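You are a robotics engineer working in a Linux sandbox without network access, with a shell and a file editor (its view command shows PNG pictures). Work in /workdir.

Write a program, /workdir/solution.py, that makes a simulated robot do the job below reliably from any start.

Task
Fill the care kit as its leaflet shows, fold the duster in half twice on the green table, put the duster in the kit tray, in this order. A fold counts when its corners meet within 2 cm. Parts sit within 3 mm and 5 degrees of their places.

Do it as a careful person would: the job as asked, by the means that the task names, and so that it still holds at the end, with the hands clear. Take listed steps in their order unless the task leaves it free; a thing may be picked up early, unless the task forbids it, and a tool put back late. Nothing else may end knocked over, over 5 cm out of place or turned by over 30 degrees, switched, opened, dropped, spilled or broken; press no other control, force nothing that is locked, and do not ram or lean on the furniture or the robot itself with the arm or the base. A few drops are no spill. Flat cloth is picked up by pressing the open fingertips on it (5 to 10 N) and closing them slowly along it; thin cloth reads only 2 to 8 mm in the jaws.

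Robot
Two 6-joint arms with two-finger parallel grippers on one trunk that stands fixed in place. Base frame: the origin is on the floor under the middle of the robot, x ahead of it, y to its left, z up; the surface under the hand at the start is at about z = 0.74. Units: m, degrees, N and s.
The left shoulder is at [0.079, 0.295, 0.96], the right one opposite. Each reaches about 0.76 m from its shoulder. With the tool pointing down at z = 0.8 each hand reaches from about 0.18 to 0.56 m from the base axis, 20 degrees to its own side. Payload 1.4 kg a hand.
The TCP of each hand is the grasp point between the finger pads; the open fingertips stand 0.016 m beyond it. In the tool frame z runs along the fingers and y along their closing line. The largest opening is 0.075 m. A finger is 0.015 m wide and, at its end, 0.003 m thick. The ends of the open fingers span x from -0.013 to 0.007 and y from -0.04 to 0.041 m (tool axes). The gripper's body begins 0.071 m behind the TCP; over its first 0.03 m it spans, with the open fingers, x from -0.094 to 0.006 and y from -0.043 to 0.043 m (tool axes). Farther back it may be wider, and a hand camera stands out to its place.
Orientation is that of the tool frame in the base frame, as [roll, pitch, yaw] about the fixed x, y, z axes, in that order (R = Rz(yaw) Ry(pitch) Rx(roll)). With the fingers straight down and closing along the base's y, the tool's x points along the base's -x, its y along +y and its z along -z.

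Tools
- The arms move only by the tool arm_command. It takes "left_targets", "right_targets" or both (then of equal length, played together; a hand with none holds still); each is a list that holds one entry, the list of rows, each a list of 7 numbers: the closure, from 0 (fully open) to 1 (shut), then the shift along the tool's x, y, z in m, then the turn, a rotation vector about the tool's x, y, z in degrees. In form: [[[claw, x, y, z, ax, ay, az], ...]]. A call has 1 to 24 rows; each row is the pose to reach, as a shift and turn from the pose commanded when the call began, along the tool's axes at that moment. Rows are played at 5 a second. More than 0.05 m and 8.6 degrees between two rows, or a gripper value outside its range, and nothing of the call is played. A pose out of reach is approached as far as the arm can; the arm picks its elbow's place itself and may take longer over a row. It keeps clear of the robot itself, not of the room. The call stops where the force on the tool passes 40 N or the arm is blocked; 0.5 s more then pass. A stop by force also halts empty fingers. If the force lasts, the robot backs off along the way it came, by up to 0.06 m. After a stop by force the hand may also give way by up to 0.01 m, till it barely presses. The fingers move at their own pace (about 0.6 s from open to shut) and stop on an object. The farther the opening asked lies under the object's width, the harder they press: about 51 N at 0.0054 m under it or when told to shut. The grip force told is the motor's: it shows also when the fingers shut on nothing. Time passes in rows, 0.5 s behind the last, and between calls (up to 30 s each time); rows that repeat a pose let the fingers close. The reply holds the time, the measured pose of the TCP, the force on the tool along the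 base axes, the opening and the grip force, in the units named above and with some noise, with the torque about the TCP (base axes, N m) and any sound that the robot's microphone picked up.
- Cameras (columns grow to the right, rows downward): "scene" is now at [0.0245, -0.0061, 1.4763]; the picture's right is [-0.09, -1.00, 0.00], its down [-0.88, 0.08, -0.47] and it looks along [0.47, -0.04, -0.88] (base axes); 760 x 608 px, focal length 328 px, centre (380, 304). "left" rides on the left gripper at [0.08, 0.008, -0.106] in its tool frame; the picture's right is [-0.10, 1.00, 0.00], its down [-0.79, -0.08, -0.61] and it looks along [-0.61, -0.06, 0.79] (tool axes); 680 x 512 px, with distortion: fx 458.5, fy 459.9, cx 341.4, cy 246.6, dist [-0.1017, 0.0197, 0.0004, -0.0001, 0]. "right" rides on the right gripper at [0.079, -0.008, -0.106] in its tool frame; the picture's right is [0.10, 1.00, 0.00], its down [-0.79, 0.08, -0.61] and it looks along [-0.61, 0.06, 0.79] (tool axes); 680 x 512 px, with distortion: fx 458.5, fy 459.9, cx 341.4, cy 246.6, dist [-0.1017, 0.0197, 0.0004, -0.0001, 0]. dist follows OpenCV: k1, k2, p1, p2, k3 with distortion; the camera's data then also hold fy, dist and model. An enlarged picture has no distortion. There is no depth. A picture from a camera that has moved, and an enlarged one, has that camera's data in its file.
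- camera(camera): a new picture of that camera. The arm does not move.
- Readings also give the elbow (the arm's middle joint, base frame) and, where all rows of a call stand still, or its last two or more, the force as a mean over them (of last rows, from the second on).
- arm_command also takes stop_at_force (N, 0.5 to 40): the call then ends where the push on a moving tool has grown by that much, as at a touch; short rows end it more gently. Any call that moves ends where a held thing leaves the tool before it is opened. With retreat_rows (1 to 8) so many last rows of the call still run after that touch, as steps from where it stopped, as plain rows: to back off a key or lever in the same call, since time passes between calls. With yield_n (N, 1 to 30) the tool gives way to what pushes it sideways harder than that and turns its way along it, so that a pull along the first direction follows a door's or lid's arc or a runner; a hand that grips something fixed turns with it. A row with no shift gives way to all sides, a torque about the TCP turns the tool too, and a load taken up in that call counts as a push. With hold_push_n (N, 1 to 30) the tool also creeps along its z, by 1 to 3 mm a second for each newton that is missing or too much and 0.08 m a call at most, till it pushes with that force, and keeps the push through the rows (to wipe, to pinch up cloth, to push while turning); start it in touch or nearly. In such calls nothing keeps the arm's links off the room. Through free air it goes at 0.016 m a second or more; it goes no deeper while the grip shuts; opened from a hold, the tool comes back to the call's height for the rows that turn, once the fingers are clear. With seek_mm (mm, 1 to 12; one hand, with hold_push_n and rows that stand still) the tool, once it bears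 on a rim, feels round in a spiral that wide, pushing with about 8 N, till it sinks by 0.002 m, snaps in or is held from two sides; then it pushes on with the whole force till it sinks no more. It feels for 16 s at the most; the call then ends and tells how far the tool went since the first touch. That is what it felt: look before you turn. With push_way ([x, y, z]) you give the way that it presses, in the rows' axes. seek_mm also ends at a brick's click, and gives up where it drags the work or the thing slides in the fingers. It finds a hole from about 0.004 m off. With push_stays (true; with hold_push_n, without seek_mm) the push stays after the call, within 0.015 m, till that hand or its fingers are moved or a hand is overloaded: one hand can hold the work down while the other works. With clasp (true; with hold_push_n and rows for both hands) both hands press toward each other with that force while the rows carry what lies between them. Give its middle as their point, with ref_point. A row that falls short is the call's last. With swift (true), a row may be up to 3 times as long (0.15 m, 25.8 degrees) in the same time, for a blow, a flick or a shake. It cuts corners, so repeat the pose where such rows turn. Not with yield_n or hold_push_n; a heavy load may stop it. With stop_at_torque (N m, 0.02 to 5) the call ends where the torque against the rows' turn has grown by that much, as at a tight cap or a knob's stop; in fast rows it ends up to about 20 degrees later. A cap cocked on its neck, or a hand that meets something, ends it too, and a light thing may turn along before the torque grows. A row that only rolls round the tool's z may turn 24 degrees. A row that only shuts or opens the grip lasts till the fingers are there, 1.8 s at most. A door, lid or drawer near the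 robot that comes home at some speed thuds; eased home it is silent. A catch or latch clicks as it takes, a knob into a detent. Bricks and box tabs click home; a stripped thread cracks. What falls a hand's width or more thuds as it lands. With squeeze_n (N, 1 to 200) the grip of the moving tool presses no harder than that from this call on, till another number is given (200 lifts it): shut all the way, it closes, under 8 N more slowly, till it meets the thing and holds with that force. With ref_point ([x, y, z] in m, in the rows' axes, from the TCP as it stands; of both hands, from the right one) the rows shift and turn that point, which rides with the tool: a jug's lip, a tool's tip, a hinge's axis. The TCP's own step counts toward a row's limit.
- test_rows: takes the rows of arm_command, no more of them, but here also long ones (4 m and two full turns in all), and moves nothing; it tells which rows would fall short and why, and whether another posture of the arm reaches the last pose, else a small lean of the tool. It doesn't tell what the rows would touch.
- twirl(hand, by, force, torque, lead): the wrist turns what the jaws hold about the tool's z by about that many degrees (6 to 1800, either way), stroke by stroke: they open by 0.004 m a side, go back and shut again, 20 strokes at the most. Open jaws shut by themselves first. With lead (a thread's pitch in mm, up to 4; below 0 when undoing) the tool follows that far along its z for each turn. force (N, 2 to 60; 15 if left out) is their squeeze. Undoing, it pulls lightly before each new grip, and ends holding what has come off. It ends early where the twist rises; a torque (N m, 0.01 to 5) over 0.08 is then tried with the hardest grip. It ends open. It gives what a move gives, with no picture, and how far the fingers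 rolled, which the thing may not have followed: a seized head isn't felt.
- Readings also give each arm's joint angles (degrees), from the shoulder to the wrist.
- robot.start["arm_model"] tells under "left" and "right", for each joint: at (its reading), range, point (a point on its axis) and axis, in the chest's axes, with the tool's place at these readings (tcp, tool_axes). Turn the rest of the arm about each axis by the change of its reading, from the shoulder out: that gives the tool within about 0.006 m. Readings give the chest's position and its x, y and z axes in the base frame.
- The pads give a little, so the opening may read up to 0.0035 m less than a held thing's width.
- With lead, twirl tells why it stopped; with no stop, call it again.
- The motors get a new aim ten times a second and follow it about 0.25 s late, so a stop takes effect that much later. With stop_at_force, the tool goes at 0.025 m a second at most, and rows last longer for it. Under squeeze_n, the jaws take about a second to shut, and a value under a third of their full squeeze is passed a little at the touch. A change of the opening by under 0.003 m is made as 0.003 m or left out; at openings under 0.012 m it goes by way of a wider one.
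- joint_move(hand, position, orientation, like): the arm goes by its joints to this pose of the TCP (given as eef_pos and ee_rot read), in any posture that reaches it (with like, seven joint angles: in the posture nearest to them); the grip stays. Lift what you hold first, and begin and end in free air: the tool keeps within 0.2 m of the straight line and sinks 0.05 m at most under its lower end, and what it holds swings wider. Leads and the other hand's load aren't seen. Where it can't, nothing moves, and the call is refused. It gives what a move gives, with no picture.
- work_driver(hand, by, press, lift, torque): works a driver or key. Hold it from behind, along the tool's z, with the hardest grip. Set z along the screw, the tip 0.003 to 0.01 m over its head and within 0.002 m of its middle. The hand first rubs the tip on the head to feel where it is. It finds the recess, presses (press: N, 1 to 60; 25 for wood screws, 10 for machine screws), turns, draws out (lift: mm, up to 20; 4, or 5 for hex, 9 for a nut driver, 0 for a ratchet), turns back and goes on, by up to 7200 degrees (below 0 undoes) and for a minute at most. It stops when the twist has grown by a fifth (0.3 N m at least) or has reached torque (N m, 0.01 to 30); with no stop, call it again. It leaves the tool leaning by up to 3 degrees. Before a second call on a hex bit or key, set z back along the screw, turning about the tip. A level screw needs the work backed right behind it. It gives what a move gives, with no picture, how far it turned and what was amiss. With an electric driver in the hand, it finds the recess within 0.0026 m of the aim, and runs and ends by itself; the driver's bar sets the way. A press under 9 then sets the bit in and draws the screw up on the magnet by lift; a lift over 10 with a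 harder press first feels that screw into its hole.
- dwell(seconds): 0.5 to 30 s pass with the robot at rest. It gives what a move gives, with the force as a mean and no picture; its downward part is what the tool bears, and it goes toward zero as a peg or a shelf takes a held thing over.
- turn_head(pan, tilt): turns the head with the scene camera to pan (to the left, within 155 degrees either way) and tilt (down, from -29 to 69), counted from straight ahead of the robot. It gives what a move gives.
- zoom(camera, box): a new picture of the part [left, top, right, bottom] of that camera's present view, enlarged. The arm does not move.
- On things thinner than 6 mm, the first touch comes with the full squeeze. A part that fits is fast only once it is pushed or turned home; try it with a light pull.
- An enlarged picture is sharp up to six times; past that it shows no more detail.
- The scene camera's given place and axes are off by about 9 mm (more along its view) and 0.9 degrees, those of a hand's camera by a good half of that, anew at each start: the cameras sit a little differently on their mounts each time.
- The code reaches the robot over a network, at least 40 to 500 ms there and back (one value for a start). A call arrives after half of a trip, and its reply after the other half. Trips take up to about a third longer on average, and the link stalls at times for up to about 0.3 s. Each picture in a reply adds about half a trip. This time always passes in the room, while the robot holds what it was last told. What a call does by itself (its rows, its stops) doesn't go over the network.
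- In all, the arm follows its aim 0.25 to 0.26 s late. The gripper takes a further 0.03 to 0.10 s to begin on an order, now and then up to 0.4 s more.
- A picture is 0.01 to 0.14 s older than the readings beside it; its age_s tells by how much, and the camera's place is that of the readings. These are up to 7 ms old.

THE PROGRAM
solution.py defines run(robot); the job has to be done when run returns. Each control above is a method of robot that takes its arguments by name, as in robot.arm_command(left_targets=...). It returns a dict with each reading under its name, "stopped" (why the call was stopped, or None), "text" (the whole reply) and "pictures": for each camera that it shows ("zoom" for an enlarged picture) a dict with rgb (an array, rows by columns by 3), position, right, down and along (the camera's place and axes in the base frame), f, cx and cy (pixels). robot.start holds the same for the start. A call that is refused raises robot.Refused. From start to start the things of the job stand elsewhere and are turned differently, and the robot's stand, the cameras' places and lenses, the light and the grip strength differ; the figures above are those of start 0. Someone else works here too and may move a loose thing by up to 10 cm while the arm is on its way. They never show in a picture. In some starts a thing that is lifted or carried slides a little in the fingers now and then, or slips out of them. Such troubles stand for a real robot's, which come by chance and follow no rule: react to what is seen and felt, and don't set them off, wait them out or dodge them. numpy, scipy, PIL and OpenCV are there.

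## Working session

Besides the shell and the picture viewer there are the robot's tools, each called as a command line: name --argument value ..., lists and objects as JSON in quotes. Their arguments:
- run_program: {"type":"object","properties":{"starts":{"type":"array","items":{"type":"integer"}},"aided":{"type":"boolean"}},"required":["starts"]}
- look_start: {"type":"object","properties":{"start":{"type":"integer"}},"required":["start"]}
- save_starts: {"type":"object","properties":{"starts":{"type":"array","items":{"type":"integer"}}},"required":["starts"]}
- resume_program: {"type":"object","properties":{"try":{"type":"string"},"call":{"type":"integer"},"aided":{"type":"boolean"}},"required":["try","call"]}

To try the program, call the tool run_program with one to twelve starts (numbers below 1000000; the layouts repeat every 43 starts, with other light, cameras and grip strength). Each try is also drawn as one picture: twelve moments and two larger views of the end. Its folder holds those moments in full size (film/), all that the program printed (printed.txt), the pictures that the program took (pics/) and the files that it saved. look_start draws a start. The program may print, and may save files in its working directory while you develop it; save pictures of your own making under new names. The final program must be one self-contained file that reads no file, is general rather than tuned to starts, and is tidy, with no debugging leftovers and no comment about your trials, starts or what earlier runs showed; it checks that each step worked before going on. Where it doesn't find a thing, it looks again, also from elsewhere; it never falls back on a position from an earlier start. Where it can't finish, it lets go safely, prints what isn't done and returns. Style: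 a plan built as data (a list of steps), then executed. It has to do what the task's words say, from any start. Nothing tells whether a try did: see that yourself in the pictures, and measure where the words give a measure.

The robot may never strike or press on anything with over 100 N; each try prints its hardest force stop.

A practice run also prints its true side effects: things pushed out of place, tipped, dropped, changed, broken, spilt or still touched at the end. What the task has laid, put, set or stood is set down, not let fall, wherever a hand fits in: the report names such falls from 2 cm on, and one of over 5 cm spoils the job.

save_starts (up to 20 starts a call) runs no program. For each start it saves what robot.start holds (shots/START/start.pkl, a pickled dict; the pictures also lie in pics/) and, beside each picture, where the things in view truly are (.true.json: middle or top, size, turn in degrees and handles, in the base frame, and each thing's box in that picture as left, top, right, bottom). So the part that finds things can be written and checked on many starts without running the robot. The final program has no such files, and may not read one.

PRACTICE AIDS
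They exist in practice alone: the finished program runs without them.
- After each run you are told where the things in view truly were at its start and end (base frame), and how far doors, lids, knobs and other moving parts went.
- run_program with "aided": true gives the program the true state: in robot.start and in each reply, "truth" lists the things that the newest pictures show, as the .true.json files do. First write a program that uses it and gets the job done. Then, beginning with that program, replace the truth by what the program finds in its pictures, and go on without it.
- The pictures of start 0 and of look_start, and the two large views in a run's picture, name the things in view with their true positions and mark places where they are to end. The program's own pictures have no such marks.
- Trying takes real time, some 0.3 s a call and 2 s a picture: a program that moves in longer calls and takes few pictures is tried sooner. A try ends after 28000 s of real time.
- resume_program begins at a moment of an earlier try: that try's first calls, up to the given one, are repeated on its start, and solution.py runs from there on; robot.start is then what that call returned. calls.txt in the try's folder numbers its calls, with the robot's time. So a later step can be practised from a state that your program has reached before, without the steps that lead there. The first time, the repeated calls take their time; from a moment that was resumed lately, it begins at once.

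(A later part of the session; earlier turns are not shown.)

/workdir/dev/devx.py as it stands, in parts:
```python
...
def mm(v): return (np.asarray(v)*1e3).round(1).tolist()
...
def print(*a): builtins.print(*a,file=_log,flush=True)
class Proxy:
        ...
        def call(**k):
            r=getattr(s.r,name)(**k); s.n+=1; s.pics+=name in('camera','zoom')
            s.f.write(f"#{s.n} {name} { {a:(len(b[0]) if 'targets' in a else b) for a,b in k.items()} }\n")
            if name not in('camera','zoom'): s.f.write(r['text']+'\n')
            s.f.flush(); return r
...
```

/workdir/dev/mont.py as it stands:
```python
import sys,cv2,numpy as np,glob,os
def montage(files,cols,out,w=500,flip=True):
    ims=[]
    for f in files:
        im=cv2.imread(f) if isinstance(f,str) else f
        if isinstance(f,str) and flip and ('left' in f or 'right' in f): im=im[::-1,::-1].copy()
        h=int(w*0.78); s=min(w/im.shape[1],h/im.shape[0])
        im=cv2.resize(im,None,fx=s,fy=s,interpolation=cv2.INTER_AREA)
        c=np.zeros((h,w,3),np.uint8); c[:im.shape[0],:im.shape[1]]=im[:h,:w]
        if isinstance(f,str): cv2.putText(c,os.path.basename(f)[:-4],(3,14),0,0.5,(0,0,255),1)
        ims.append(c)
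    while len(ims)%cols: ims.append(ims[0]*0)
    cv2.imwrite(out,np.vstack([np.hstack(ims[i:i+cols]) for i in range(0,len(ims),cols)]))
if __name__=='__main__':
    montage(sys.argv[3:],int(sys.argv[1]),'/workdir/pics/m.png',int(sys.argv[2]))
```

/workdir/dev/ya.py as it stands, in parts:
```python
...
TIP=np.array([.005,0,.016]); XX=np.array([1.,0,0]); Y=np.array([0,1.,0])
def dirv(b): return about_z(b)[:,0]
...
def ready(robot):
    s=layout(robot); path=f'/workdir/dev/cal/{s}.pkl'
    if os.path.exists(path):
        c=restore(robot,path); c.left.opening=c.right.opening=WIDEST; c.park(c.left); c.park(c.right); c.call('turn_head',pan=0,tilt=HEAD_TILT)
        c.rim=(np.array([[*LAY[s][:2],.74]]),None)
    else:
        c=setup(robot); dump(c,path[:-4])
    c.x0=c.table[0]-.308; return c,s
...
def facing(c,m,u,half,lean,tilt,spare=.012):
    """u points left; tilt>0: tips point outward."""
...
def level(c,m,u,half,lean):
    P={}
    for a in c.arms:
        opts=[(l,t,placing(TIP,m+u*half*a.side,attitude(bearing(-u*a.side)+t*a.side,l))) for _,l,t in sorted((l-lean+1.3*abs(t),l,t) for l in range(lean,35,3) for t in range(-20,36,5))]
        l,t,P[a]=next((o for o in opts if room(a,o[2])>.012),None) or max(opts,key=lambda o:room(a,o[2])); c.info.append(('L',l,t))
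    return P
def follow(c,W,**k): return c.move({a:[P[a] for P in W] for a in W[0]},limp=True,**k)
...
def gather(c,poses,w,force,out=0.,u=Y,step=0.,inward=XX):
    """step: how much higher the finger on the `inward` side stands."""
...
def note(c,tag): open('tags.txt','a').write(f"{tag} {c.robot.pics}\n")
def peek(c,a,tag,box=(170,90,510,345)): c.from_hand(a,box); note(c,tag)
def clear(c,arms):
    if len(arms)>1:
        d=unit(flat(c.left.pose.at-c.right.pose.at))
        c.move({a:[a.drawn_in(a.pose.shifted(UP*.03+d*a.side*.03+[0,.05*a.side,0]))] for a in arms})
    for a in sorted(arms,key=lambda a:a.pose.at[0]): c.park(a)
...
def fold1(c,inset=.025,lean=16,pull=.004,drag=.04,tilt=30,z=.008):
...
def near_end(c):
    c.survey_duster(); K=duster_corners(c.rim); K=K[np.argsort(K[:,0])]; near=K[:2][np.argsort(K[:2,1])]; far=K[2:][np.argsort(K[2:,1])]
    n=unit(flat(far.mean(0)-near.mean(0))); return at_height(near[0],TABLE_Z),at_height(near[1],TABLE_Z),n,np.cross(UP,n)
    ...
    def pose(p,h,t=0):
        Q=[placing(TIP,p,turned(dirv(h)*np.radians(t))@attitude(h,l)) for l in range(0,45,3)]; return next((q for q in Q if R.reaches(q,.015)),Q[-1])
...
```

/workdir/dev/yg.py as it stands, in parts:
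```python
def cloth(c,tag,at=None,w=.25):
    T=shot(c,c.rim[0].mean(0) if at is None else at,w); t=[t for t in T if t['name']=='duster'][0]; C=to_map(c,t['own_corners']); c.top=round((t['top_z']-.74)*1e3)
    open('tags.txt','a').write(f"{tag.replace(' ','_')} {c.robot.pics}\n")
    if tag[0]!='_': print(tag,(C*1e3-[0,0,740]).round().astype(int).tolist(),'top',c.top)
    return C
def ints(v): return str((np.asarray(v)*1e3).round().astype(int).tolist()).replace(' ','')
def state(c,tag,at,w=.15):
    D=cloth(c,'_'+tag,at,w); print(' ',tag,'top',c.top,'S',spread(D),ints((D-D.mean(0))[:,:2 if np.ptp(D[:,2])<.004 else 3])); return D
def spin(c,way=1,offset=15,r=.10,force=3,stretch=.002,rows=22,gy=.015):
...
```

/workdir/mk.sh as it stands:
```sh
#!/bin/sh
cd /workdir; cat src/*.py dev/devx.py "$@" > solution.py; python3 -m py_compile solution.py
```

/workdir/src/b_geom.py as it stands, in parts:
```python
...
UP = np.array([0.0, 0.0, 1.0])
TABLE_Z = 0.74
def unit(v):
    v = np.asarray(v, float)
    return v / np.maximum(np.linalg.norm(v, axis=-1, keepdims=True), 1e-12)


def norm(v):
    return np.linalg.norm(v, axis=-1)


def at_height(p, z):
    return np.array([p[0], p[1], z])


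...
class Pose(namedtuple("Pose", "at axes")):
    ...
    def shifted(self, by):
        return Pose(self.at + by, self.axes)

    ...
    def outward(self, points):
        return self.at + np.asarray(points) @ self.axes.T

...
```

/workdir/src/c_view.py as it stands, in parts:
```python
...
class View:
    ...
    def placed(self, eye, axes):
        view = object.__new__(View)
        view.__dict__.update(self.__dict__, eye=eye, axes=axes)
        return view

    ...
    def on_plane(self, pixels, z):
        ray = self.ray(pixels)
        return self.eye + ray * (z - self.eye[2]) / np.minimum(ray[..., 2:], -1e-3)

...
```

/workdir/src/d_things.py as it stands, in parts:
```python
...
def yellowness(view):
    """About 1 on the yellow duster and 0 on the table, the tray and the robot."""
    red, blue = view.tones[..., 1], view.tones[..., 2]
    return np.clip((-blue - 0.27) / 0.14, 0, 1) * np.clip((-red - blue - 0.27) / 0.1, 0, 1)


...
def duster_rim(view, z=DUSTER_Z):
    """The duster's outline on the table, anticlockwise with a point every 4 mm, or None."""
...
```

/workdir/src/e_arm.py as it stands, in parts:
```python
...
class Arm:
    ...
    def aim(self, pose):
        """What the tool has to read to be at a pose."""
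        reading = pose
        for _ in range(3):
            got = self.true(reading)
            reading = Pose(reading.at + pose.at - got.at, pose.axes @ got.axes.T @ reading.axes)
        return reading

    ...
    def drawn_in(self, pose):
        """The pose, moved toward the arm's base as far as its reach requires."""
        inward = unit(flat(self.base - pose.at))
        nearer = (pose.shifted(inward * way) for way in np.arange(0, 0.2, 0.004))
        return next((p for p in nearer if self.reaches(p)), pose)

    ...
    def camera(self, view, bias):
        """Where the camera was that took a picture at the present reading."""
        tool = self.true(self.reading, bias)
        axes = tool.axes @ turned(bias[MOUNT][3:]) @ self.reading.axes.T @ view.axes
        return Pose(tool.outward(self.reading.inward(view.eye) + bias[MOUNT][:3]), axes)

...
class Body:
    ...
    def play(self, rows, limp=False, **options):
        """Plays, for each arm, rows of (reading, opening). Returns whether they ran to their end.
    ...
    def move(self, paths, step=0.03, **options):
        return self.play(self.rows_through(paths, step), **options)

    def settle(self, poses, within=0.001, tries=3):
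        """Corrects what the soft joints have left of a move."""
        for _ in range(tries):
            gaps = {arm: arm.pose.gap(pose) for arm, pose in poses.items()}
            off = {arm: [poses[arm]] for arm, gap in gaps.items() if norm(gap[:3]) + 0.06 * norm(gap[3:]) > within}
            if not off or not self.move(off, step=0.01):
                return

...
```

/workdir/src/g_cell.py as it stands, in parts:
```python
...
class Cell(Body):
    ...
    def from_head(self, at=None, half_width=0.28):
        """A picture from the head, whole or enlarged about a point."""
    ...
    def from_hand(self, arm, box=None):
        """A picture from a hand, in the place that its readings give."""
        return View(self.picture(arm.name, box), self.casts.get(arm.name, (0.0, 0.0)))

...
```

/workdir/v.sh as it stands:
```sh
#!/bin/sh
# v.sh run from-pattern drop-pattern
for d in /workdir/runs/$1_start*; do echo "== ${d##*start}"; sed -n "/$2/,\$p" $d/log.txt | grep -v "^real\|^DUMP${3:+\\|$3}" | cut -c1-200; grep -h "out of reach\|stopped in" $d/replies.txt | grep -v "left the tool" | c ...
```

```bash
cd /workdir && cat dev/yd.py; ./v.sh 048 VAR; cat dev/pick.py; cat dev/lib.py
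```

```text
def floor(c,P,m=.004):
    x,y=(P[:,:2]-[c.table[0]-.105,c.table[1]-.266]).T; z=np.full(len(P),.74)
    inside=(abs(x)<.158+m)&(abs(y)<.118+m); z[inside]=.766
    z[(abs(x+.041)<.111-m)&(abs(y)<.112-m)]=.745; z[(x>.078)&inside]=.825; z[P[:,0]<.165+m]=.84; return z
def clearance(c,a,p,w):
    F=p.outward(np.vstack([finger_points(w,s) for s in(-1,1)])); B=p.outward(np.vstack([CAM,BODY,WR]))
    return min((F[:,2]-floor(c,F)).min()+.008,(B[:,2]-floor(c,B,.012)).min()-.004,a.leeway(p)-.01)
def hand(a,at,u,lean,tilt): return placing(TIP,at,turned(-u*np.radians(tilt))@attitude(bearing(-u*a.side),lean))
def pair(c,m,u,half,leans,tilt,w=0.,quiet=False,lower=0.):
    """Poses as near as possible to these leans and tilt. lower: the place is that of the lower finger, jaws this far open."""
    P={}; info=[]; n=np.cross(u,UP)
    for a,lean in zip(c.arms,leans):
        best=None
        for _,l,t in sorted((abs(t-tilt)+1.5*(l-lean),l,t) for l in range(lean,lean+21,5) for t in range(0,61,5)):
            p=hand(a,m+u*half*a.side,u,l,t).shifted((n*np.cos(np.radians(t))+UP*np.sin(np.radians(t)))*(lower/2+.0035*(lower>0))); r=clearance(c,a,p,max(w,lower))
            if best is None or r>best[0]: best=r,l,t,p
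            if r>0: break
        P[a]=best[3]; info+=[best[1],best[2]]+([round(best[0]*1e3)] if best[0]<0 else [])
    if not quiet: c.info.append(tuple(info))
    c.fits=len(info)==4; return P
def state(c,tag,at,w=.15):
    D=cloth(c,'_'+tag,at,w); E=D-D[1]; print(' ',tag,'SPREAD',spread(D),'vs B1: T2',mm(E[2])[:2],'T3',mm(E[3]),'B0',mm(E[0])); return D
def flip(c,C,a0=-.004,w=.041,force=12,ia=.013,ic=.022,lean=28,pull=0,tilt=-25,grip=.036,zl=.012,out=.008,side=.016,wo=.03,fwd=.008,st=.0005):
    R,Lf=c.right,c.left; Cl,O,n,u=near_end(c); d=a0+w/2; c.info=[]
    ats={R:Cl+n*(d-.002)+u*ic,Lf:O+n*(d-.003)-u*ia}; M=(ats[R]+ats[Lf])/2; half=norm(ats[R]-ats[Lf])/2; v=unit(ats[Lf]-ats[R])
    got=gather(c,level(c,M,v,half,lean),w,force,out,u,{Lf:st},n); half=norm(got[R]-got[Lf])/2+pull; peek(c,Lf,'jaws')
    D=cloth(c,'_pinched',M+n*.1,.22); print(' gath',mm((D-C)@n),'half',mm(half)); M=at_height((got[R]+got[Lf])/2,TABLE_Z); assert .001<min(a.width for a in c.arms)<.01
    F=max(c.x0+.215,.48); B=np.array([F-.178,M[1],TABLE_Z+.17])
    follow(c,[facing(c,M+UP*.025,u,half,lean,5),facing(c,(M+B)/2+UP*.01,u,half,lean,15),facing(c,B,Y,half,lean,15)],step=.015)
    D=cloth(c,'_dragged',B+[.18,0,-.17],.18)
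    far=at_height(D[[1,2]].mean(0),TABLE_Z); n=unit(flat(far-B)-Y*(half+side)); u=np.cross(UP,n); E=far-u*(half+side)-n*grip; mid=E-n*.03
    P=lambda x,z,t:facing(c,E+n*x+UP*z,u,half,lean,t)
    Q=P(0,zl,tilt); follow(c,[P(-.12,.135,5),P(-.075,.075,tilt*.7),P(-.04,.03,tilt),P(-.015,zl+.004,tilt),Q],step=.012); c.settle(Q,.002,1)
    state(c,'flipped',mid); c.grip(c.arms,wo,6,limp=True); c.move({a:[a.drawn_in(a.pose.shifted(UP*.035+n*fwd))] for a in c.arms},step=.008,limp=True)
    clear(c,c.arms); return state(c,'rough',mid)
def shut_on(c,arms,Q,G,w):
    c.play({a:[(a.aim(Q[a].toward(G[a],k)),w*(1-k)) for k in np.linspace(0,1,8)[1:]]+[(a.aim(G[a]),0)]*2 for a in arms},limp=True)
def scoop(c,C,reach=.028,w=.05,tilt=50,pinned=True,leans=(30,22),ir=.026,il=.022,gap=.0015):
    R,Lf=c.right,c.left; c.survey_duster(); K=duster_corners(c.rim); u=unit(flat(K[0]-K[1])); n=np.cross(u,UP); M=at_height(K.mean(0),TABLE_Z); c.info=[]
    t0,t1=ends(c.rim,M-n*.045,u,.015); a,b=t0+ir,t1-il; half=(b-a)/2; M=M+u*(a+b)/2
    e=[ends(c.rim,M+u*half*s,n,.012)[0] for s in(1,-1)]; E=M+n*np.mean(e); print(' crease',mm(e),'half',mm(half),'far-crease',mm((C[1]-E)@n),'dir',round(bearing(n)))
    Q=pair(c,E+n*reach+UP*gap,u,half,leans,tilt,lower=w); G=pair(c,E+n*(reach+.002)+UP*.005,u,half,leans,c.info[-1][1]); O={a:p.shifted(-n*(reach+.014)) for a,p in Q.items()}
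    def enter(arms):
        c.grip(arms,w,limp=True)
        for a in arms: c.travel(a,O[a].shifted(UP*.04),height=.84)
        c.move({a:[O[a].shifted(UP*.003)] for a in arms},step=.02,limp=True); c.settle({a:O[a] for a in arms},tries=2)
        c.move({a:[Q[a],Q[a]] for a in arms},step=.006,limp=True); print(' in',[mm(a.pose.at-Q[a].at) for a in arms],c.stopped and c.stopped[:50])
        for a in arms: peek(c,a,'in'+a.name[0],(130,60,550,376))
        shut_on(c,arms,Q,G,w)
    if pinned:
        pin(c,Lf,E+n*.105+u*.01,30,far=True); enter([R]); lift(c,Lf,UP*.04+Y*.03); D=state(c,'half',M); print('   moved',mm((D-C)[1])[:2]); enter([Lf])
    else: enter(c.arms)
    D=state(c,'held',M); print('   moved',mm((D-C)[1])[:2],[a.width for a in c.arms],c.info); peek(c,Lf,'heldl',(130,60,550,376))
    return E+n*reach,u,half,leans
def hang_lay(c,M,u,half,leans,end,v,drag=.03,H=.152,tilt=45,tag='a',over=0.,shake=0):
    c.info=[]; n=np.cross(u,UP); k=np.cross(v,UP); top=at_height(end+k*(H-.02+drag),end[2]-.008+H); half+=.002
    P=lambda m,u,t:pair(c,m,u,half,leans,t)
    W=[P(at_height(M+n*.01,.775),u,40),P(at_height(M+n*.05,.83),u,25),P(at_height(M+n*.09,.74+H+over),u,10)]+[P(top+UP*over,v,10)]*(over>0)+[P(top,v,10)]; follow(c,W,step=.015)
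    if shake:
        for _ in range(2): c.play({a:[(a.aim(p.shifted(k*d)),0) for d in(.03,-.03,.03,-.03,0,0,0,0)] for a,p in W[-1].items()},limp=True,swift=True)
    D=cloth(c,'_hang'+tag,top-UP*.08,.2); print('  hang z',mm(D[:,2]-top[2]),'x',mm((D-top)@k)); peek(c,c.left,'hang'+tag,(130,60,550,376))
    follow(c,[P((top+end+k*.02)/2-UP*drag*.2,v,tilt*.6),P(end+k*.02+UP*.006,v,tilt-5),P(end,v,tilt)],step=.012); print('  plan',c.info); state(c,'laid'+tag,end+k*.06)
    Q={a:a.pose for a in c.arms}; w=.036; O={a:p.shifted(p.axes[:,1]*np.sign(p.axes[2,1])*w*.42) for a,p in Q.items()}
    c.play({a:[(a.aim(Q[a].toward(O[a],s)),w*s) for s in(.25,.5,.75,1,1)] for a in Q},limp=True); state(c,'open'+tag,end+k*.06); return Q,O,w
def to_tray(c,M,u,half,leans,H=.152,drag=.015):
    centre=np.array([c.table[0]-.146,c.table[1]-.266,.745])
    for dy,rho in sorted(((dy,rho) for dy in np.arange(.01,.12,.01) for rho in(0,12)),key=lambda o:o[0]+o[1]*.001):
        v=dirv(90+rho); k=np.cross(v,UP); z=.008 if dy<.035 else .03; end=centre+[-.012,dy,z]-k*.05; top=at_height(end+k*(H-.02+drag),.745+H+.028)
        if all((pair(c,m,v,half,leans,t,quiet=True),c.fits)[1] for m,t in((top,10),(top-UP*.028,10),(end,45))): break
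    print(' tray dy',mm(dy),'rho',rho)
    Q,O,w=hang_lay(c,M,u,half,leans,end,v,drag,H-(z-.008),tag='t',over=.028)
    c.move({a:[a.drawn_in(p.shifted(-p.axes[:,2]*d+UP*e)) for d,e in((.02,0),(.045,0),(.06,.03))] for a,p in O.items()},step=.008,limp=True)
    clear(c,c.arms); D=state(c,'TRAY',centre,.17); print('  at',mm(D[1]-centre))
== 0
VAR {}
 shut [[16.0, -5.0, -0.5], [13.7, 7.6, -2.2]] [0.0045, 0.0032] None
 gath [31,0,0,27] half 56.0
  hang [[-3,75,-9],[-2,46,-301],[11,60,-296],[-2,75,-1]]
  half free [[-19,-17,1],[-10,-8,1]]
  placed top 29 S 42.1 [[16,-5,0],[-22,2,-5],[-11,9,-5],[17,-6,8]]
  plan [(0, 71), (0, 89), (0, 36), (3, 15), (0, 23), (0, 30), (5, 50), (12, 91), (20, 108), (8, 120), (0, 84), (0, 66), (0, 66)]
  open top 26 S 24.1 [[10,-4,-1],[-13,3,-3],[-2,9,-3],[4,-8,8]]
  END top 23 S 26.0 [[11,-4,-1],[-14,3,-3],[-3,9,-3],[6,-8,7]]
== 10
VAR {'tilt': -25}
 shut [[0.1, 6.6, -2.6], [3.2, -3.6, -0.8]] [0.0019, 0.0052] None
 gath [17,-13,-18,12] half 67.3
  hang [[-1,65,-4],[-15,54,-294],[3,62,-293],[-1,65,-2]]
  half free [[-19,-48,1],[-9,-37,1]]
  placed top 26 S 37.8 [[13,-11,3],[-19,7,-4],[-8,16,-4],[13,-11,5]]
  plan [(0, 79), (0, 87), (0, 36), (3, 18), (0, 20), (0, 27), (5, 49), (12, 94), (20, 97), (-4, 96), (-25, 68), (-25, 50), (-25, 50)]
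  open top 22 S 32.2 [[-1,-11,-1],[-5,9,-2],[7,17,-2],[0,-14,3]]
  END top 22 S 32.2 [[-1,-11,-1],[-5,9,-2],[7,17,-2],[0,-14,3]]
== 14
VAR {'tilt': -12, 'zl': 0.016, 'drag': 0.015}
 shut [[15.6, -3.7, -2.6], [7.2, 3.9, -2.3]] [0.0025, 0.0024] None
 gath [33,-5,-5,29] half 58.6
  hang [[0,73,-8],[-2,37,-299],[16,42,-298],[0,71,-4]]
  half free [[-7,-40,1],[7,-30,1]]
  placed top 37 S 44.8 [[16,-3,7],[-23,-1,-9],[-9,7,-9],[17,-4,11]]
  plan [(0, 86), (0, 79), (0, 18), (3, 17), (0, 16), (0, 24), (5, 46), (12, 80), (20, 72), (2, 88), (-12, 83), (-12, 65), (-12, 65)]
  open top 30 S 26.4 [[-7,-10,-3],[-6,4,-3],[9,10,-3],[4,-4,8]]
  END top 31 S 27.0 [[-8,-10,-2],[-6,4,-2],[9,10,-2],[4,-4,8]]
== 28
VAR {'P': {'a0': 0.003, 'w': 0.056, 'force': 15, 'st': 0}}
 shut [[9.2, -7.9, -0.1], [4.5, 5.6, -0.9]] [0.0035, 0.002] None
 gath [37,-14,-16,31] half 56.2
  hang [[-9,79,-5],[1,15,-266],[2,13,-261],[-9,79,-1]]
  half free [[16,-52,1],[31,-37,1]]
  placed top 32 S 54.1 [[22,-4,2],[-31,-2,-5],[-14,10,-5],[22,-4,6]]
  plan [(0, 75), (0, 90), (0, 38), (0, 22), (0, 37), (0, 44), (5, 62), (12, 102), (20, 116), (8, 107), (0, 84), (0, 66), (0, 66)]
  open top 29 S 30.5 [[11,-8,1],[-18,1,-2],[-3,11,-2],[10,-3,3]]
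  END top 30 S 30.5 [[11,-8,1],[-18,1,-2],[-3,11,-2],[10,-3,3]]
== 29
VAR {'P': {'a0': 0.003, 'w': 0.056, 'force': 15, 'st': 0}, 'tilt': -25, 'drag': 0.05}
 shut [[7.7, -2.8, -3.0], [3.4, 6.6, -2.0]] [0.0086, 0.0021] None
 gath [31,-12,-14,28] half 57.6
  hang [[-29,-60,-132],[-10,-82,-282],[10,9,-274],[-5,75,-3]]
  half free [[-25,-169,1],[9,-58,1]]
  placed top 40 S 141.5 [[54,-8,-4],[-62,-68,-4],[-12,64,-4],[20,12,14]]
  plan [(0, 86), (0, 62), (6, 20), (3, 17), (0, 21), (0, 27), (5, 44), (12, 81), (20, 75), (-4, 24), (-13, 19), (-19, 16), (-19, 16)]
  open top 41 S 134.6 [[58,-13,-6],[-61,-58,-7],[-3,64,-6],[6,7,18]]
  END top 44 S 135.1 [[59,-13,-3],[-60,-57,-4],[-2,64,-3],[2,6,10]]
== 8
VAR {'P': {'a0': 0.002, 'w': 0.047, 'force': 16, 'st': 0}, 'tilt': -12, 'wo': 0.055}
 shut [[9.6, -7.4, -0.0], [4.3, 7.6, -1.3]] [0.0072, 0.0018] None
 gath [31,-9,-14,23] half 54.8
  hang [[-37,-23,-136],[31,-91,-295],[6,34,-290],[-8,59,4]]
  half free [[21,-175,29],[-18,-66,1]]
  placed top 40 S 139.9 [[68,-10,-9],[-34,-38,13],[-48,69,-14],[14,-21,11]]
  plan [(0, 70), (0, 86), (0, 33), (3, 19), (0, 28), (0, 35), (5, 54), (12, 93), (20, 116), (2, 104), (-12, 77), (-12, 59), (-12, 59)]
  open top 39 S 133.2 [[68,-8,-10],[-24,-43,16],[-42,68,-12],[-2,-16,4]]
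  END top 40 S 133.1 [[69,-8,-9],[-23,-44,18],[-41,67,-10],[-5,-16,-1]]
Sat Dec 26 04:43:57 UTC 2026
import sys,re,os
# pick.py RUN "starts" tags...  -> montage of the head zooms logged with these tags (+N: Nth picture after)
run,starts=sys.argv[1],sys.argv[2].split(); out=[]
for s in starts:
    d=f'/workdir/runs/{run}_start{s}'; idx=dict(l.split()[:2] for l in open(d+'/tags.txt')) if os.path.exists(d+'/tags.txt') else {}
    P=sorted(f for f in os.listdir(d+'/pics') if f.endswith('.png'))
    for t in sys.argv[4:]:
        m=re.match(r'(.*?)([+-]\d+)?$',t); n=idx.get(m[1])
        if n is None: out.append(f'{d}/pics/000_scene.png'); continue
        k=int(n)+2; out.append(f'{d}/pics/'+P[min(len(P)-1,k+int(m[2] or 0))])
os.system(f'python3 /workdir/dev/mont.py {len(sys.argv)-4} {sys.argv[3]} '+' '.join(out))
import glob, json, pickle, sys, os, time
for f in sorted(glob.glob('/workdir/src/*.py')): exec(compile(open(f).read(),f,'exec'))
np.set_printoptions(precision=4,suppress=True,linewidth=170)
sys.path.insert(0,'/workdir/dev')
from mont import montage
def load(f,cast=(0,0)):
    p=json.load(open(f[:-4]+'.json')); p['rgb']=cv2.imread(f)[:,:,::-1].copy(); return View(p,cast)
def rundir(s,run): return f'/workdir/runs/{run}_start{s}/'
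def files(s,run): return sorted(glob.glob(rundir(s,run)+'pics/*.png'))[3:]
def truth0(s):
    return json.load(open(f'/workdir/shots/{s%43}/pics/000_scene.true.json'))['things']
def draw(view,P=None,col=(255,0,0),im=None,px=None):
    if im is None: im=np.ascontiguousarray(view.rgb[:,:,::-1].astype(np.uint8))
    for u in (view.project(P) if px is None else px):
        if abs(u).max()<5000: cv2.circle(im,tuple(np.round(u).astype(int)),1,col,-1)
    return im
SURV=[(s,'010') for s in [1,2,5,11,13,16,20,27,31,36,39,42]]+[(s,'011') for s in [3,7,14,22,25,37]]

def scene_views(s,run,n=5):
    F=files(s,run)[:n]; cast=colour_cast(load(F[0])); return [load(f,cast) for f in F]
def gray(m): return cv2.cvtColor((m*255).astype(np.uint8),8)
```

View /workdir/start0/pics/000_scene.png

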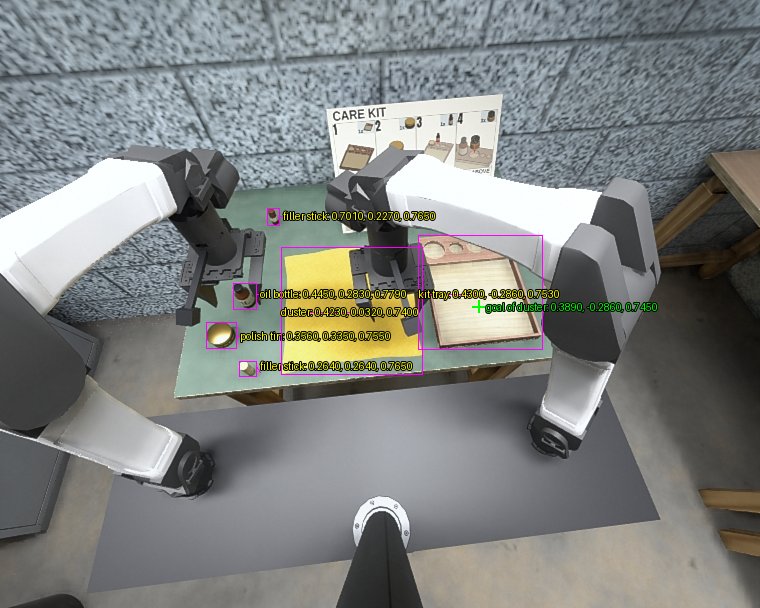

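```bash
cd /workdir && for r in 048 047 046; do for d in runs/${r}_start*; do echo "$d $(grep -h 'GAPS' $d/log.txt | tr '\n' '|')"; done; done; python3 dev/pick.py 048 "0 10 14" 390 jaws _half _placed h1 _END
```

```text
runs/048_start0 GAPS [-2.9, -8.0] [1.1, -3.0]|spun None GAPS [4,-4] [3,1] angle -3|
runs/048_start10 GAPS [-1.9, -8.0] [0.0, -4.0]|spun None GAPS [4,-4] [5,1] angle -3|
runs/048_start14 GAPS [-2.0, -7.0] [-1.0, -5.0]|spun None GAPS [3,-4] [5,-1] angle -2|
runs/048_start28 GAPS [-3.0, -8.0] [-0.0, -4.0]|spun None GAPS [6,-4] [5,1] angle -3|
runs/048_start29 GAPS [-1.9, -11.0] [4.1, -5.0]|spun None GAPS [6,-4] [5,4] angle -5|
runs/048_start8 GAPS [-5.1, -12.0] [-8.0, -9.0]|spun None GAPS [8,-8] [9,-8] angle -4|
runs/047_start0 GAPS [-1.9, -8.0] [0.1, -3.0]|spun None GAPS [-8,-1] [-5,1] angle 4|
runs/047_start10 GAPS [-1.9, -9.0] [1.0, -5.0]|spun None GAPS [-8,-1] [-10,0] angle 3|
runs/047_start14 GAPS [-3.0, -6.0] [-1.0, -6.0]|spun None GAPS [-7,-1] [-9,1] angle 4|
runs/047_start28 GAPS [-3.0, -9.0] [2.0, -3.0]|spun None GAPS [-9,0] [-7,0] angle 4|
runs/047_start29 GAPS [-1.8, -13.0] [-10.8, -13.1]|spun None GAPS [-14,-1] [-16,10] angle 5|
runs/047_start8 GAPS [-3.0, -8.0] [1.0, -5.0]|spun None GAPS [-8,-1] [-9,0] angle 4|
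runs/046_start0 GAPS [-3.8, -9.1] [0.1, -3.0]|GAPS [5.1, -4.9] [4.0, 0.1] angle -4 len 322.5|
runs/046_start10 GAPS [-0.9, -8.0] [1.0, -4.0]|GAPS [4.0, -3.0] [5.0, 1.0] angle -3 len 320.8|
runs/046_start14 GAPS [-1.0, -14.0] [-11.0, -14.0]|GAPS [12.0, -4.0] [15.0, -10.0] angle -2 len 318.1|
runs/046_start28 GAPS [-3.0, -9.0] [2.0, -3.0]|GAPS [5.0, -4.0] [4.0, 2.0] angle -3 len 320.7|
runs/046_start29 GAPS [-1.9, -8.0] [-1.9, -5.0]|GAPS [4.0, -4.0] [6.0, -1.9] angle -3 len 321.6|
runs/046_start8 GAPS [-2.0, -8.0] [1.0, -4.0]|GAPS [5.0, -4.0] [4.0, 2.0] angle -3 len 321.6|
```

View /workdir/pics/m.png

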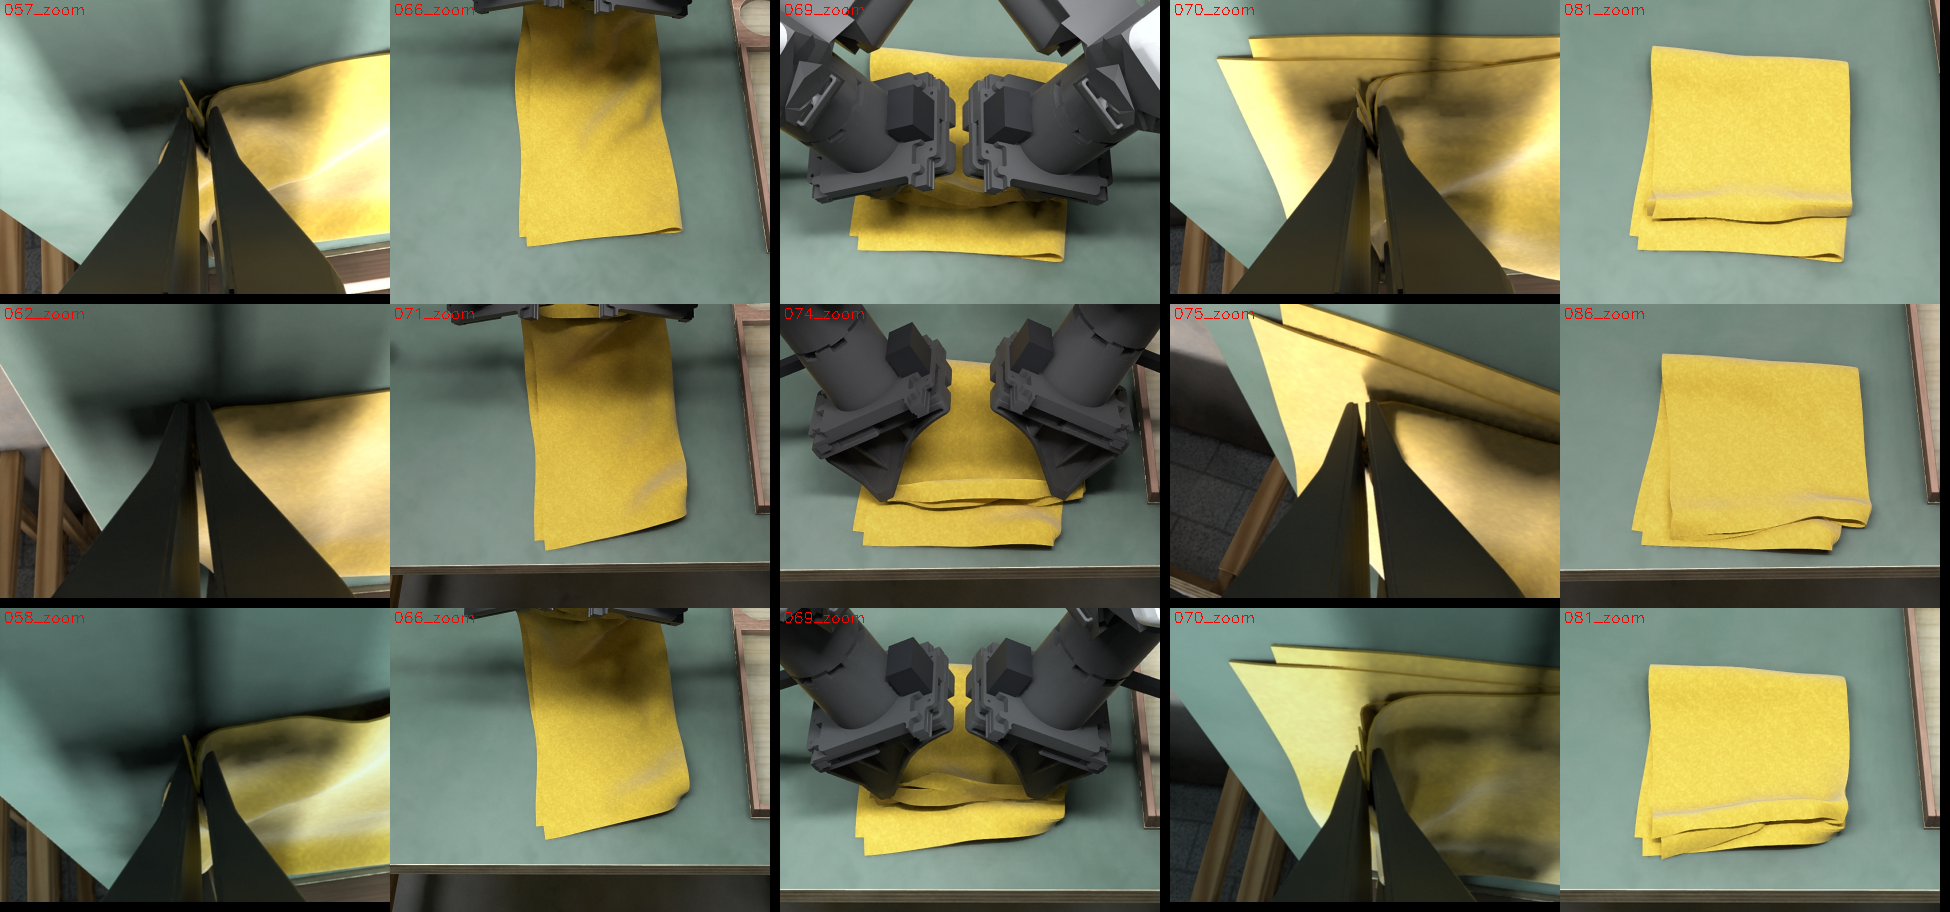

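```bash
cd /workdir
cat > dev/yi.py <<'E'
def free_end(c,at):
    P=duster_rim(c.from_head(at,.2))[0]; note(c,'fe'); P=P[P[:,0]<P[:,0].min()+.11]
    B=P[(P@dirv(148)).argmax()]; Q=P[norm(P-B)<.03]; T=Q[(Q@dirv(107)).argmax()]; K=P[(P@dirv(225)).argmax()]
    side=P[(P[:,1]>B[1]-.04)&(P[:,0]>T[0]+.01)&(P[:,0]<T[0]+.085)]; slope=np.polyfit(side[:,0],side[:,1],1)[0]
    return B,T,K,np.degrees(np.arctan(slope))
def overhang(c,n,u):
    a=c.left; v=c.from_hand(a,(170,90,510,345)); note(c,'jaws'); v=v.placed(*a.camera(v,a.bias)); tip=a.pose.outward(TIP)
    px=np.argwhere(cv2.erode((yellowness(v)>.5).astype(np.uint8),np.ones((3,3))))[:,::-1]; d=v.on_plane(px,tip[2]+.002)-tip; along,out=d@n,d@u
    jaw=(along>-.006)&(along<.012); lost=((along<-.009)&(out>-.012)).sum()
    return (np.percentile(out[jaw],99.5) if jaw.sum()>20 else 0.),int(lost)
def end_pinch(c,C,a0=-.004,w=.041,force=12,ia=.015,ic=.022,lean=30,out=.004,st=.0005,sr=0.):
    R,Lf=c.right,c.left; Cl,O,n,u=near_end(c); d=a0+w/2; c.info=[]
    ats={R:Cl+n*(d-.002)+u*ic,Lf:O+n*(d-.003)-u*ia}; M=(ats[R]+ats[Lf])/2; half=norm(ats[R]-ats[Lf])/2; v=unit(ats[Lf]-ats[R])
    got=gather(c,level(c,M,v,half,lean),w,force,out,u,{Lf:st,R:sr},n); half=norm(got[R]-got[Lf])/2; over,lost=overhang(c,n,u)
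    D=cloth(c,'_pinched',M+n*.1,.22); print(' gath',ints((D-C)@n),'half',mm(half),'over',mm(over),'true',ints((D[[0,3]]-got[Lf])@u),'lost',lost,'skew',mm((got[Lf]-got[R])@n)); assert .001<min(a.width for a in c.arms)<.012
    return at_height((got[R]+got[Lf])/2,TABLE_Z),u,half,over
def slay(c,C,P={},drag=.035,tilt=-25,zl=.010,wo=.04,more=.015,pull=.001,lean=30,back=.029,raise_=0.,high=.02):
    M,u,half,over=end_pinch(c,C,**P); half+=pull; L=.288; c.info=[]; xf=max(.30,c.x0+.04); y=M[1]; up=unit(Y*2*half+UP*raise_)
    F=lambda x,z,t,y=y,u=up:facing(c,np.array([x,y,TABLE_Z+z]),u,half,lean,t)
    follow(c,[facing(c,M+UP*.03,u,half,lean,0),F(M[0]+.02,.15,0),F(M[0]+.06,.25,0),F(max(xf,.36),L+high+.005,0),F(xf-drag,L+high+.005,0)],step=.02); c.call('dwell',seconds=1)
    D=cloth(c,'_hang',np.array([xf,y,.85]),.25); print('  hang',ints(D-c.left.pose.outward(TIP)))
    run=.16+more
    follow(c,[F(xf-drag*.6,L+.002,0),F(xf+.03,L-.03,5),F(xf+run*.6,L-run*.6,12),F(xf+run+.012,L-run+.005,20)],step=.012)
    D=cloth(c,'_half',np.array([xf+.08,y,.74]),.2); B,T,K,ang=free_end(c,np.array([xf+.08,y,.74]))
    print('  half free',ints((D[[1,2]]-[xf,y+half+over,.74])[:,:2]),'seen-true',ints((B-D[1])[:2]),ints((T-D[2])[:2]),'closed',ints((K-B)[:2]),'ang',round(ang,1))
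    E=(B+T)/2 if norm(B-T)>.005 else B+XX*.006
    n=dirv(np.clip(ang,-8,8)); v=np.cross(UP,n); T=E+n*back-v*(half+over)
    Q=F(T[0],zl,tilt,T[1],v); t=c.info[-1][0]
    follow(c,[F((xf+run+T[0])/2+.01,(L-run)*.6,tilt*.5+8,(y+T[1])/2,unit(up+v)),F(T[0]+.02,zl+.018,tilt,T[1],v),Q],step=.012); c.settle(Q,.002,1)
    mid=E+[.07,-.08,0]; D=state(c,'placed',mid); print('   tilt',t,'corner-tip',ints(D[[0,3]]-c.left.pose.outward(TIP)),'free moved',ints((D[[1,2]].mean(0)-E)[:2])); peek(c,c.left,'h1')
    cl=n*np.cos(np.radians(t))+UP*np.sin(np.radians(t)); sh=-cl*wo/2
    c.play({a:[(a.aim(p.shifted(sh*k)),wo*k) for k in (.15,.3,.5,.75,1,1,1)] for a,p in Q.items()},limp=True); peek(c,c.left,'h2')
    c.move({a:[a.drawn_in(a.pose.shifted(UP*.04-XX*.005))] for a in c.arms},step=.008,limp=True); clear(c,c.arms); return state(c,'END',mid)
E
cat > dev/y1.py <<'E'
def experiment(robot):
    c,s=ready(robot); fold1(c); C=spin(c,1)
    J={0:dict(raise_=0,P=dict(st=.0005)),10:dict(raise_=.008,P=dict(st=.0012,sr=.001)),14:dict(raise_=.016,zl=.016,P=dict(st=.002,sr=.002)),
       28:dict(raise_=.008,zl=.016,tilt=-35,drag=.06,P=dict(st=.0012)),29:dict(raise_=.008,drag=.06,P=dict(st=.0005,w=.038)),8:dict(raise_=.016,drag=.05,P=dict(st=.0012,w=.044,a0=-.006))}[s]; print('VAR',J)
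    slay(c,C,**J)
E
./mk.sh dev/ya.py dev/yb.py dev/yd.py dev/yg.py dev/yi.py dev/y1.py
```

```text
(no output)
```

run_program --starts '[0,10,14,28,29,8]' --aided true

```text
start 0: the program ran to its end; ended at 135 s after 65 calls; force stops 0; side effects: none; picture: runs/049_start0/film.png
truly, at the start (base frame, m): polish tin middle [0.356, 0.335, 0.755], turned 120.0 degrees; oil bottle middle [0.445, 0.283, 0.779], turned 68.0 degrees; buffing brush middle [0.637, 0.288, 0.759], turned 42.0 degrees; filler stick middle [0.701, 0.227, 0.765], turned -64.0 degrees; filler stick middle [0.264, 0.264, 0.765], turned -78.0 degrees; duster middle [0.423, 0.032, 0.74], its own corners [[0.253, 0.196, 0.741], [0.262, -0.128, 0.741], [0.585, -0.125, 0.741], [0.576, 0.198, 0.741]], 100% lying open; green table top [0.535, -0.02, 0.74], turned -90.0 degrees; kit tray top [0.389, -0.286, 0.745], turned -90.0 degrees; kit tray middle [0.43, -0.286, 0.753], turned -90.0 degrees
truly, at the end (base frame, m): polish tin middle [0.356, 0.335, 0.755], turned 120.0 degrees; oil bottle middle [0.445, 0.283, 0.779], turned 68.0 degrees; buffing brush middle [0.637, 0.288, 0.759], turned 42.0 degrees; filler stick middle [0.701, 0.227, 0.765], turned -64.0 degrees; filler stick middle [0.264, 0.264, 0.765], turned -78.0 degrees; duster middle [0.362, -0.035, 0.746], its own corners [[0.364, 0.057, 0.742], [0.24, -0.087, 0.741], [0.279, 0.064, 0.741], [0.303, 0.06, 0.749]], 34% lying open; green table top [0.535, -0.02, 0.74], turned -90.0 degrees; kit tray top [0.389, -0.286, 0.745], turned -90.0 degrees

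start 10: the program ran to its end; ended at 133 s after 65 calls; force stops 0; side effects: none; picture: runs/049_start10/film.png
truly, at the start (base frame, m): polish tin middle [0.428, 0.342, 0.755], turned -80.0 degrees; oil bottle middle [0.648, 0.422, 0.779], turned -50.0 degrees; buffing brush middle [0.514, 0.308, 0.759], turned -131.0 degrees; filler stick middle [0.561, 0.388, 0.765], turned 73.0 degrees; filler stick middle [0.338, 0.396, 0.765], turned 82.0 degrees; duster middle [0.489, 0.084, 0.74], its own corners [[0.312, 0.242, 0.741], [0.333, -0.081, 0.741], [0.655, -0.067, 0.741], [0.635, 0.256, 0.741]], 100% lying open; green table top [0.585, 0.03, 0.74], turned -90.0 degrees; kit tray top [0.439, -0.236, 0.745], turned -90.0 degrees; kit tray middle [0.48, -0.236, 0.753], turned -90.0 degrees
truly, at the end (base frame, m): polish tin middle [0.428, 0.342, 0.755], turned -80.0 degrees; oil bottle middle [0.648, 0.422, 0.779], turned -50.0 degrees; buffing brush middle [0.514, 0.308, 0.759], turned -131.0 degrees; filler stick middle [0.561, 0.388, 0.765], turned 73.0 degrees; filler stick middle [0.338, 0.396, 0.765], turned 82.0 degrees; duster middle [0.38, 0.041, 0.748], its own corners [[0.312, 0.105, 0.742], [0.288, 0.111, 0.741], [0.33, 0.128, 0.741], [0.312, 0.107, 0.755]], 26% lying open; green table top [0.585, 0.03, 0.74], turned -90.0 degrees; kit tray top [0.439, -0.236, 0.745], turned -90.0 degrees

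start 14: the program ran to its end; ended at 134 s after 65 calls; force stops 0; side effects: none; picture: runs/049_start14/film.png
truly, at the start (base frame, m): polish tin middle [0.423, 0.418, 0.755], turned 28.0 degrees; oil bottle middle [0.679, 0.383, 0.779], turned -144.0 degrees; buffing brush middle [0.544, 0.39, 0.759], turned 39.0 degrees; filler stick middle [0.738, 0.304, 0.765], turned 170.0 degrees; filler stick middle [0.523, 0.318, 0.765], turned 159.0 degrees; duster middle [0.537, 0.109, 0.74], its own corners [[0.358, 0.264, 0.741], [0.383, -0.058, 0.741], [0.705, -0.04, 0.741], [0.68, 0.282, 0.741]], 100% lying open; green table top [0.635, 0.03, 0.74], turned -90.0 degrees; kit tray top [0.489, -0.236, 0.745], turned -90.0 degrees; kit tray middle [0.53, -0.236, 0.753], turned -90.0 degrees
truly, at the end (base frame, m): polish tin middle [0.423, 0.418, 0.755], turned 28.0 degrees; oil bottle middle [0.679, 0.383, 0.779], turned -144.0 degrees; buffing brush middle [0.544, 0.39, 0.759], turned 39.0 degrees; filler stick middle [0.738, 0.304, 0.765], turned 170.0 degrees; filler stick middle [0.523, 0.318, 0.765], turned 159.0 degrees; duster middle [0.451, 0.018, 0.745], its own corners [[0.377, 0.088, 0.743], [0.368, 0.093, 0.741], [0.379, 0.099, 0.741], [0.38, 0.084, 0.751]], 26% lying open; green table top [0.635, 0.03, 0.74], turned -90.0 degrees; kit tray top [0.489, -0.236, 0.745], turned -90.0 degrees

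start 28: the program ran to its end; ended at 95 s after 47 calls; force stops 1, the hardest at 40 N; side effects: duster is still touched; picture: runs/049_start28/film.png
truly, at the start (base frame, m): polish tin middle [0.632, 0.287, 0.755], turned 166.0 degrees; oil bottle middle [0.336, 0.251, 0.779], turned -75.0 degrees; buffing brush middle [0.282, 0.401, 0.759], turned -177.0 degrees; filler stick middle [0.551, 0.331, 0.765], turned 133.0 degrees; filler stick middle [0.334, 0.373, 0.765], turned -18.0 degrees; duster middle [0.435, 0.049, 0.74], its own corners [[0.238, 0.181, 0.741], [0.303, -0.136, 0.741], [0.621, -0.077, 0.741], [0.556, 0.239, 0.741]], 100% lying open; green table top [0.535, -0.02, 0.74], turned -90.0 degrees; kit tray top [0.389, -0.286, 0.745], turned -90.0 degrees; kit tray middle [0.43, -0.286, 0.753], turned -90.0 degrees
truly, at the end (base frame, m): polish tin middle [0.632, 0.287, 0.755], turned 166.0 degrees; oil bottle middle [0.336, 0.251, 0.779], turned -75.0 degrees; buffing brush middle [0.282, 0.401, 0.759], turned -177.0 degrees; filler stick middle [0.551, 0.331, 0.765], turned 133.0 degrees; filler stick middle [0.334, 0.373, 0.765], turned -18.0 degrees; duster middle [0.43, 0.008, 0.742], its own corners [[0.268, 0.091, 0.741], [0.588, 0.075, 0.741], [0.593, 0.075, 0.742], [0.274, 0.086, 0.745]], 51% lying open; green table top [0.535, -0.02, 0.74], turned -90.0 degrees; kit tray middle [0.43, -0.286, 0.753], turned -90.0 degrees

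start 29: the program ran to its end; ended at 148 s after 64 calls; force stops 0; side effects: none; picture: runs/049_start29/film.png
truly, at the start (base frame, m): polish tin middle [0.556, 0.252, 0.755], turned -106.0 degrees; oil bottle middle [0.402, 0.236, 0.779], turned -160.0 degrees; buffing brush middle [0.468, 0.302, 0.759], turned -52.0 degrees; filler stick middle [0.468, 0.389, 0.765], turned -61.0 degrees; filler stick middle [0.609, 0.331, 0.765], turned 7.0 degrees; duster middle [0.549, 0.019, 0.74], its own corners [[0.373, 0.178, 0.741], [0.391, -0.145, 0.741], [0.714, -0.133, 0.741], [0.696, 0.189, 0.741]], 100% lying open; green table top [0.635, -0.02, 0.74], turned -90.0 degrees; kit tray top [0.489, -0.286, 0.745], turned -90.0 degrees; kit tray middle [0.53, -0.286, 0.753], turned -90.0 degrees
truly, at the end (base frame, m): polish tin middle [0.556, 0.252, 0.755], turned -106.0 degrees; oil bottle middle [0.402, 0.236, 0.779], turned -160.0 degrees; buffing brush middle [0.468, 0.302, 0.759], turned -52.0 degrees; filler stick middle [0.468, 0.389, 0.765], turned -61.0 degrees; filler stick middle [0.609, 0.331, 0.765], turned 7.0 degrees; duster middle [0.422, 0.001, 0.746], its own corners [[0.366, 0.078, 0.748], [0.345, 0.082, 0.742], [0.347, 0.083, 0.741], [0.363, 0.076, 0.752]], 27% lying open; green table top [0.635, -0.02, 0.74], turned -90.0 degrees; kit tray top [0.489, -0.286, 0.745], turned -90.0 degrees

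start 8: the program ran to its end; ended at 101 s after 46 calls; force stops 1, the hardest at 40 N; side effects: duster is still touched; picture: runs/049_start8/film.png
truly, at the start (base frame, m): polish tin middle [0.301, 0.248, 0.755], turned 179.0 degrees; oil bottle middle [0.621, 0.328, 0.779], turned 78.0 degrees; buffing brush middle [0.386, 0.275, 0.759], turned 40.0 degrees; filler stick middle [0.478, 0.333, 0.765], turned -32.0 degrees; filler stick middle [0.456, 0.285, 0.765], turned -167.0 degrees; duster middle [0.434, 0.024, 0.74], its own corners [[0.269, 0.193, 0.741], [0.268, -0.131, 0.741], [0.591, -0.137, 0.741], [0.592, 0.186, 0.741]], 100% lying open; green table top [0.535, -0.02, 0.74], turned -90.0 degrees; kit tray top [0.389, -0.286, 0.745], turned -90.0 degrees; kit tray middle [0.43, -0.286, 0.753], turned -90.0 degrees
truly, at the end (base frame, m): polish tin middle [0.301, 0.248, 0.755], turned 179.0 degrees; oil bottle middle [0.621, 0.328, 0.779], turned 78.0 degrees; buffing brush middle [0.386, 0.275, 0.759], turned 40.0 degrees; filler stick middle [0.478, 0.333, 0.765], turned -32.0 degrees; filler stick middle [0.456, 0.285, 0.765], turned -167.0 degrees; duster middle [0.439, 0.009, 0.742], its own corners [[0.281, 0.092, 0.741], [0.599, 0.072, 0.741], [0.604, 0.071, 0.742], [0.285, 0.088, 0.744]], 50% lying open; green table top [0.535, -0.02, 0.74], turned -90.0 degrees; kit tray middle [0.43, -0.286, 0.753], turned -90.0 degrees
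```

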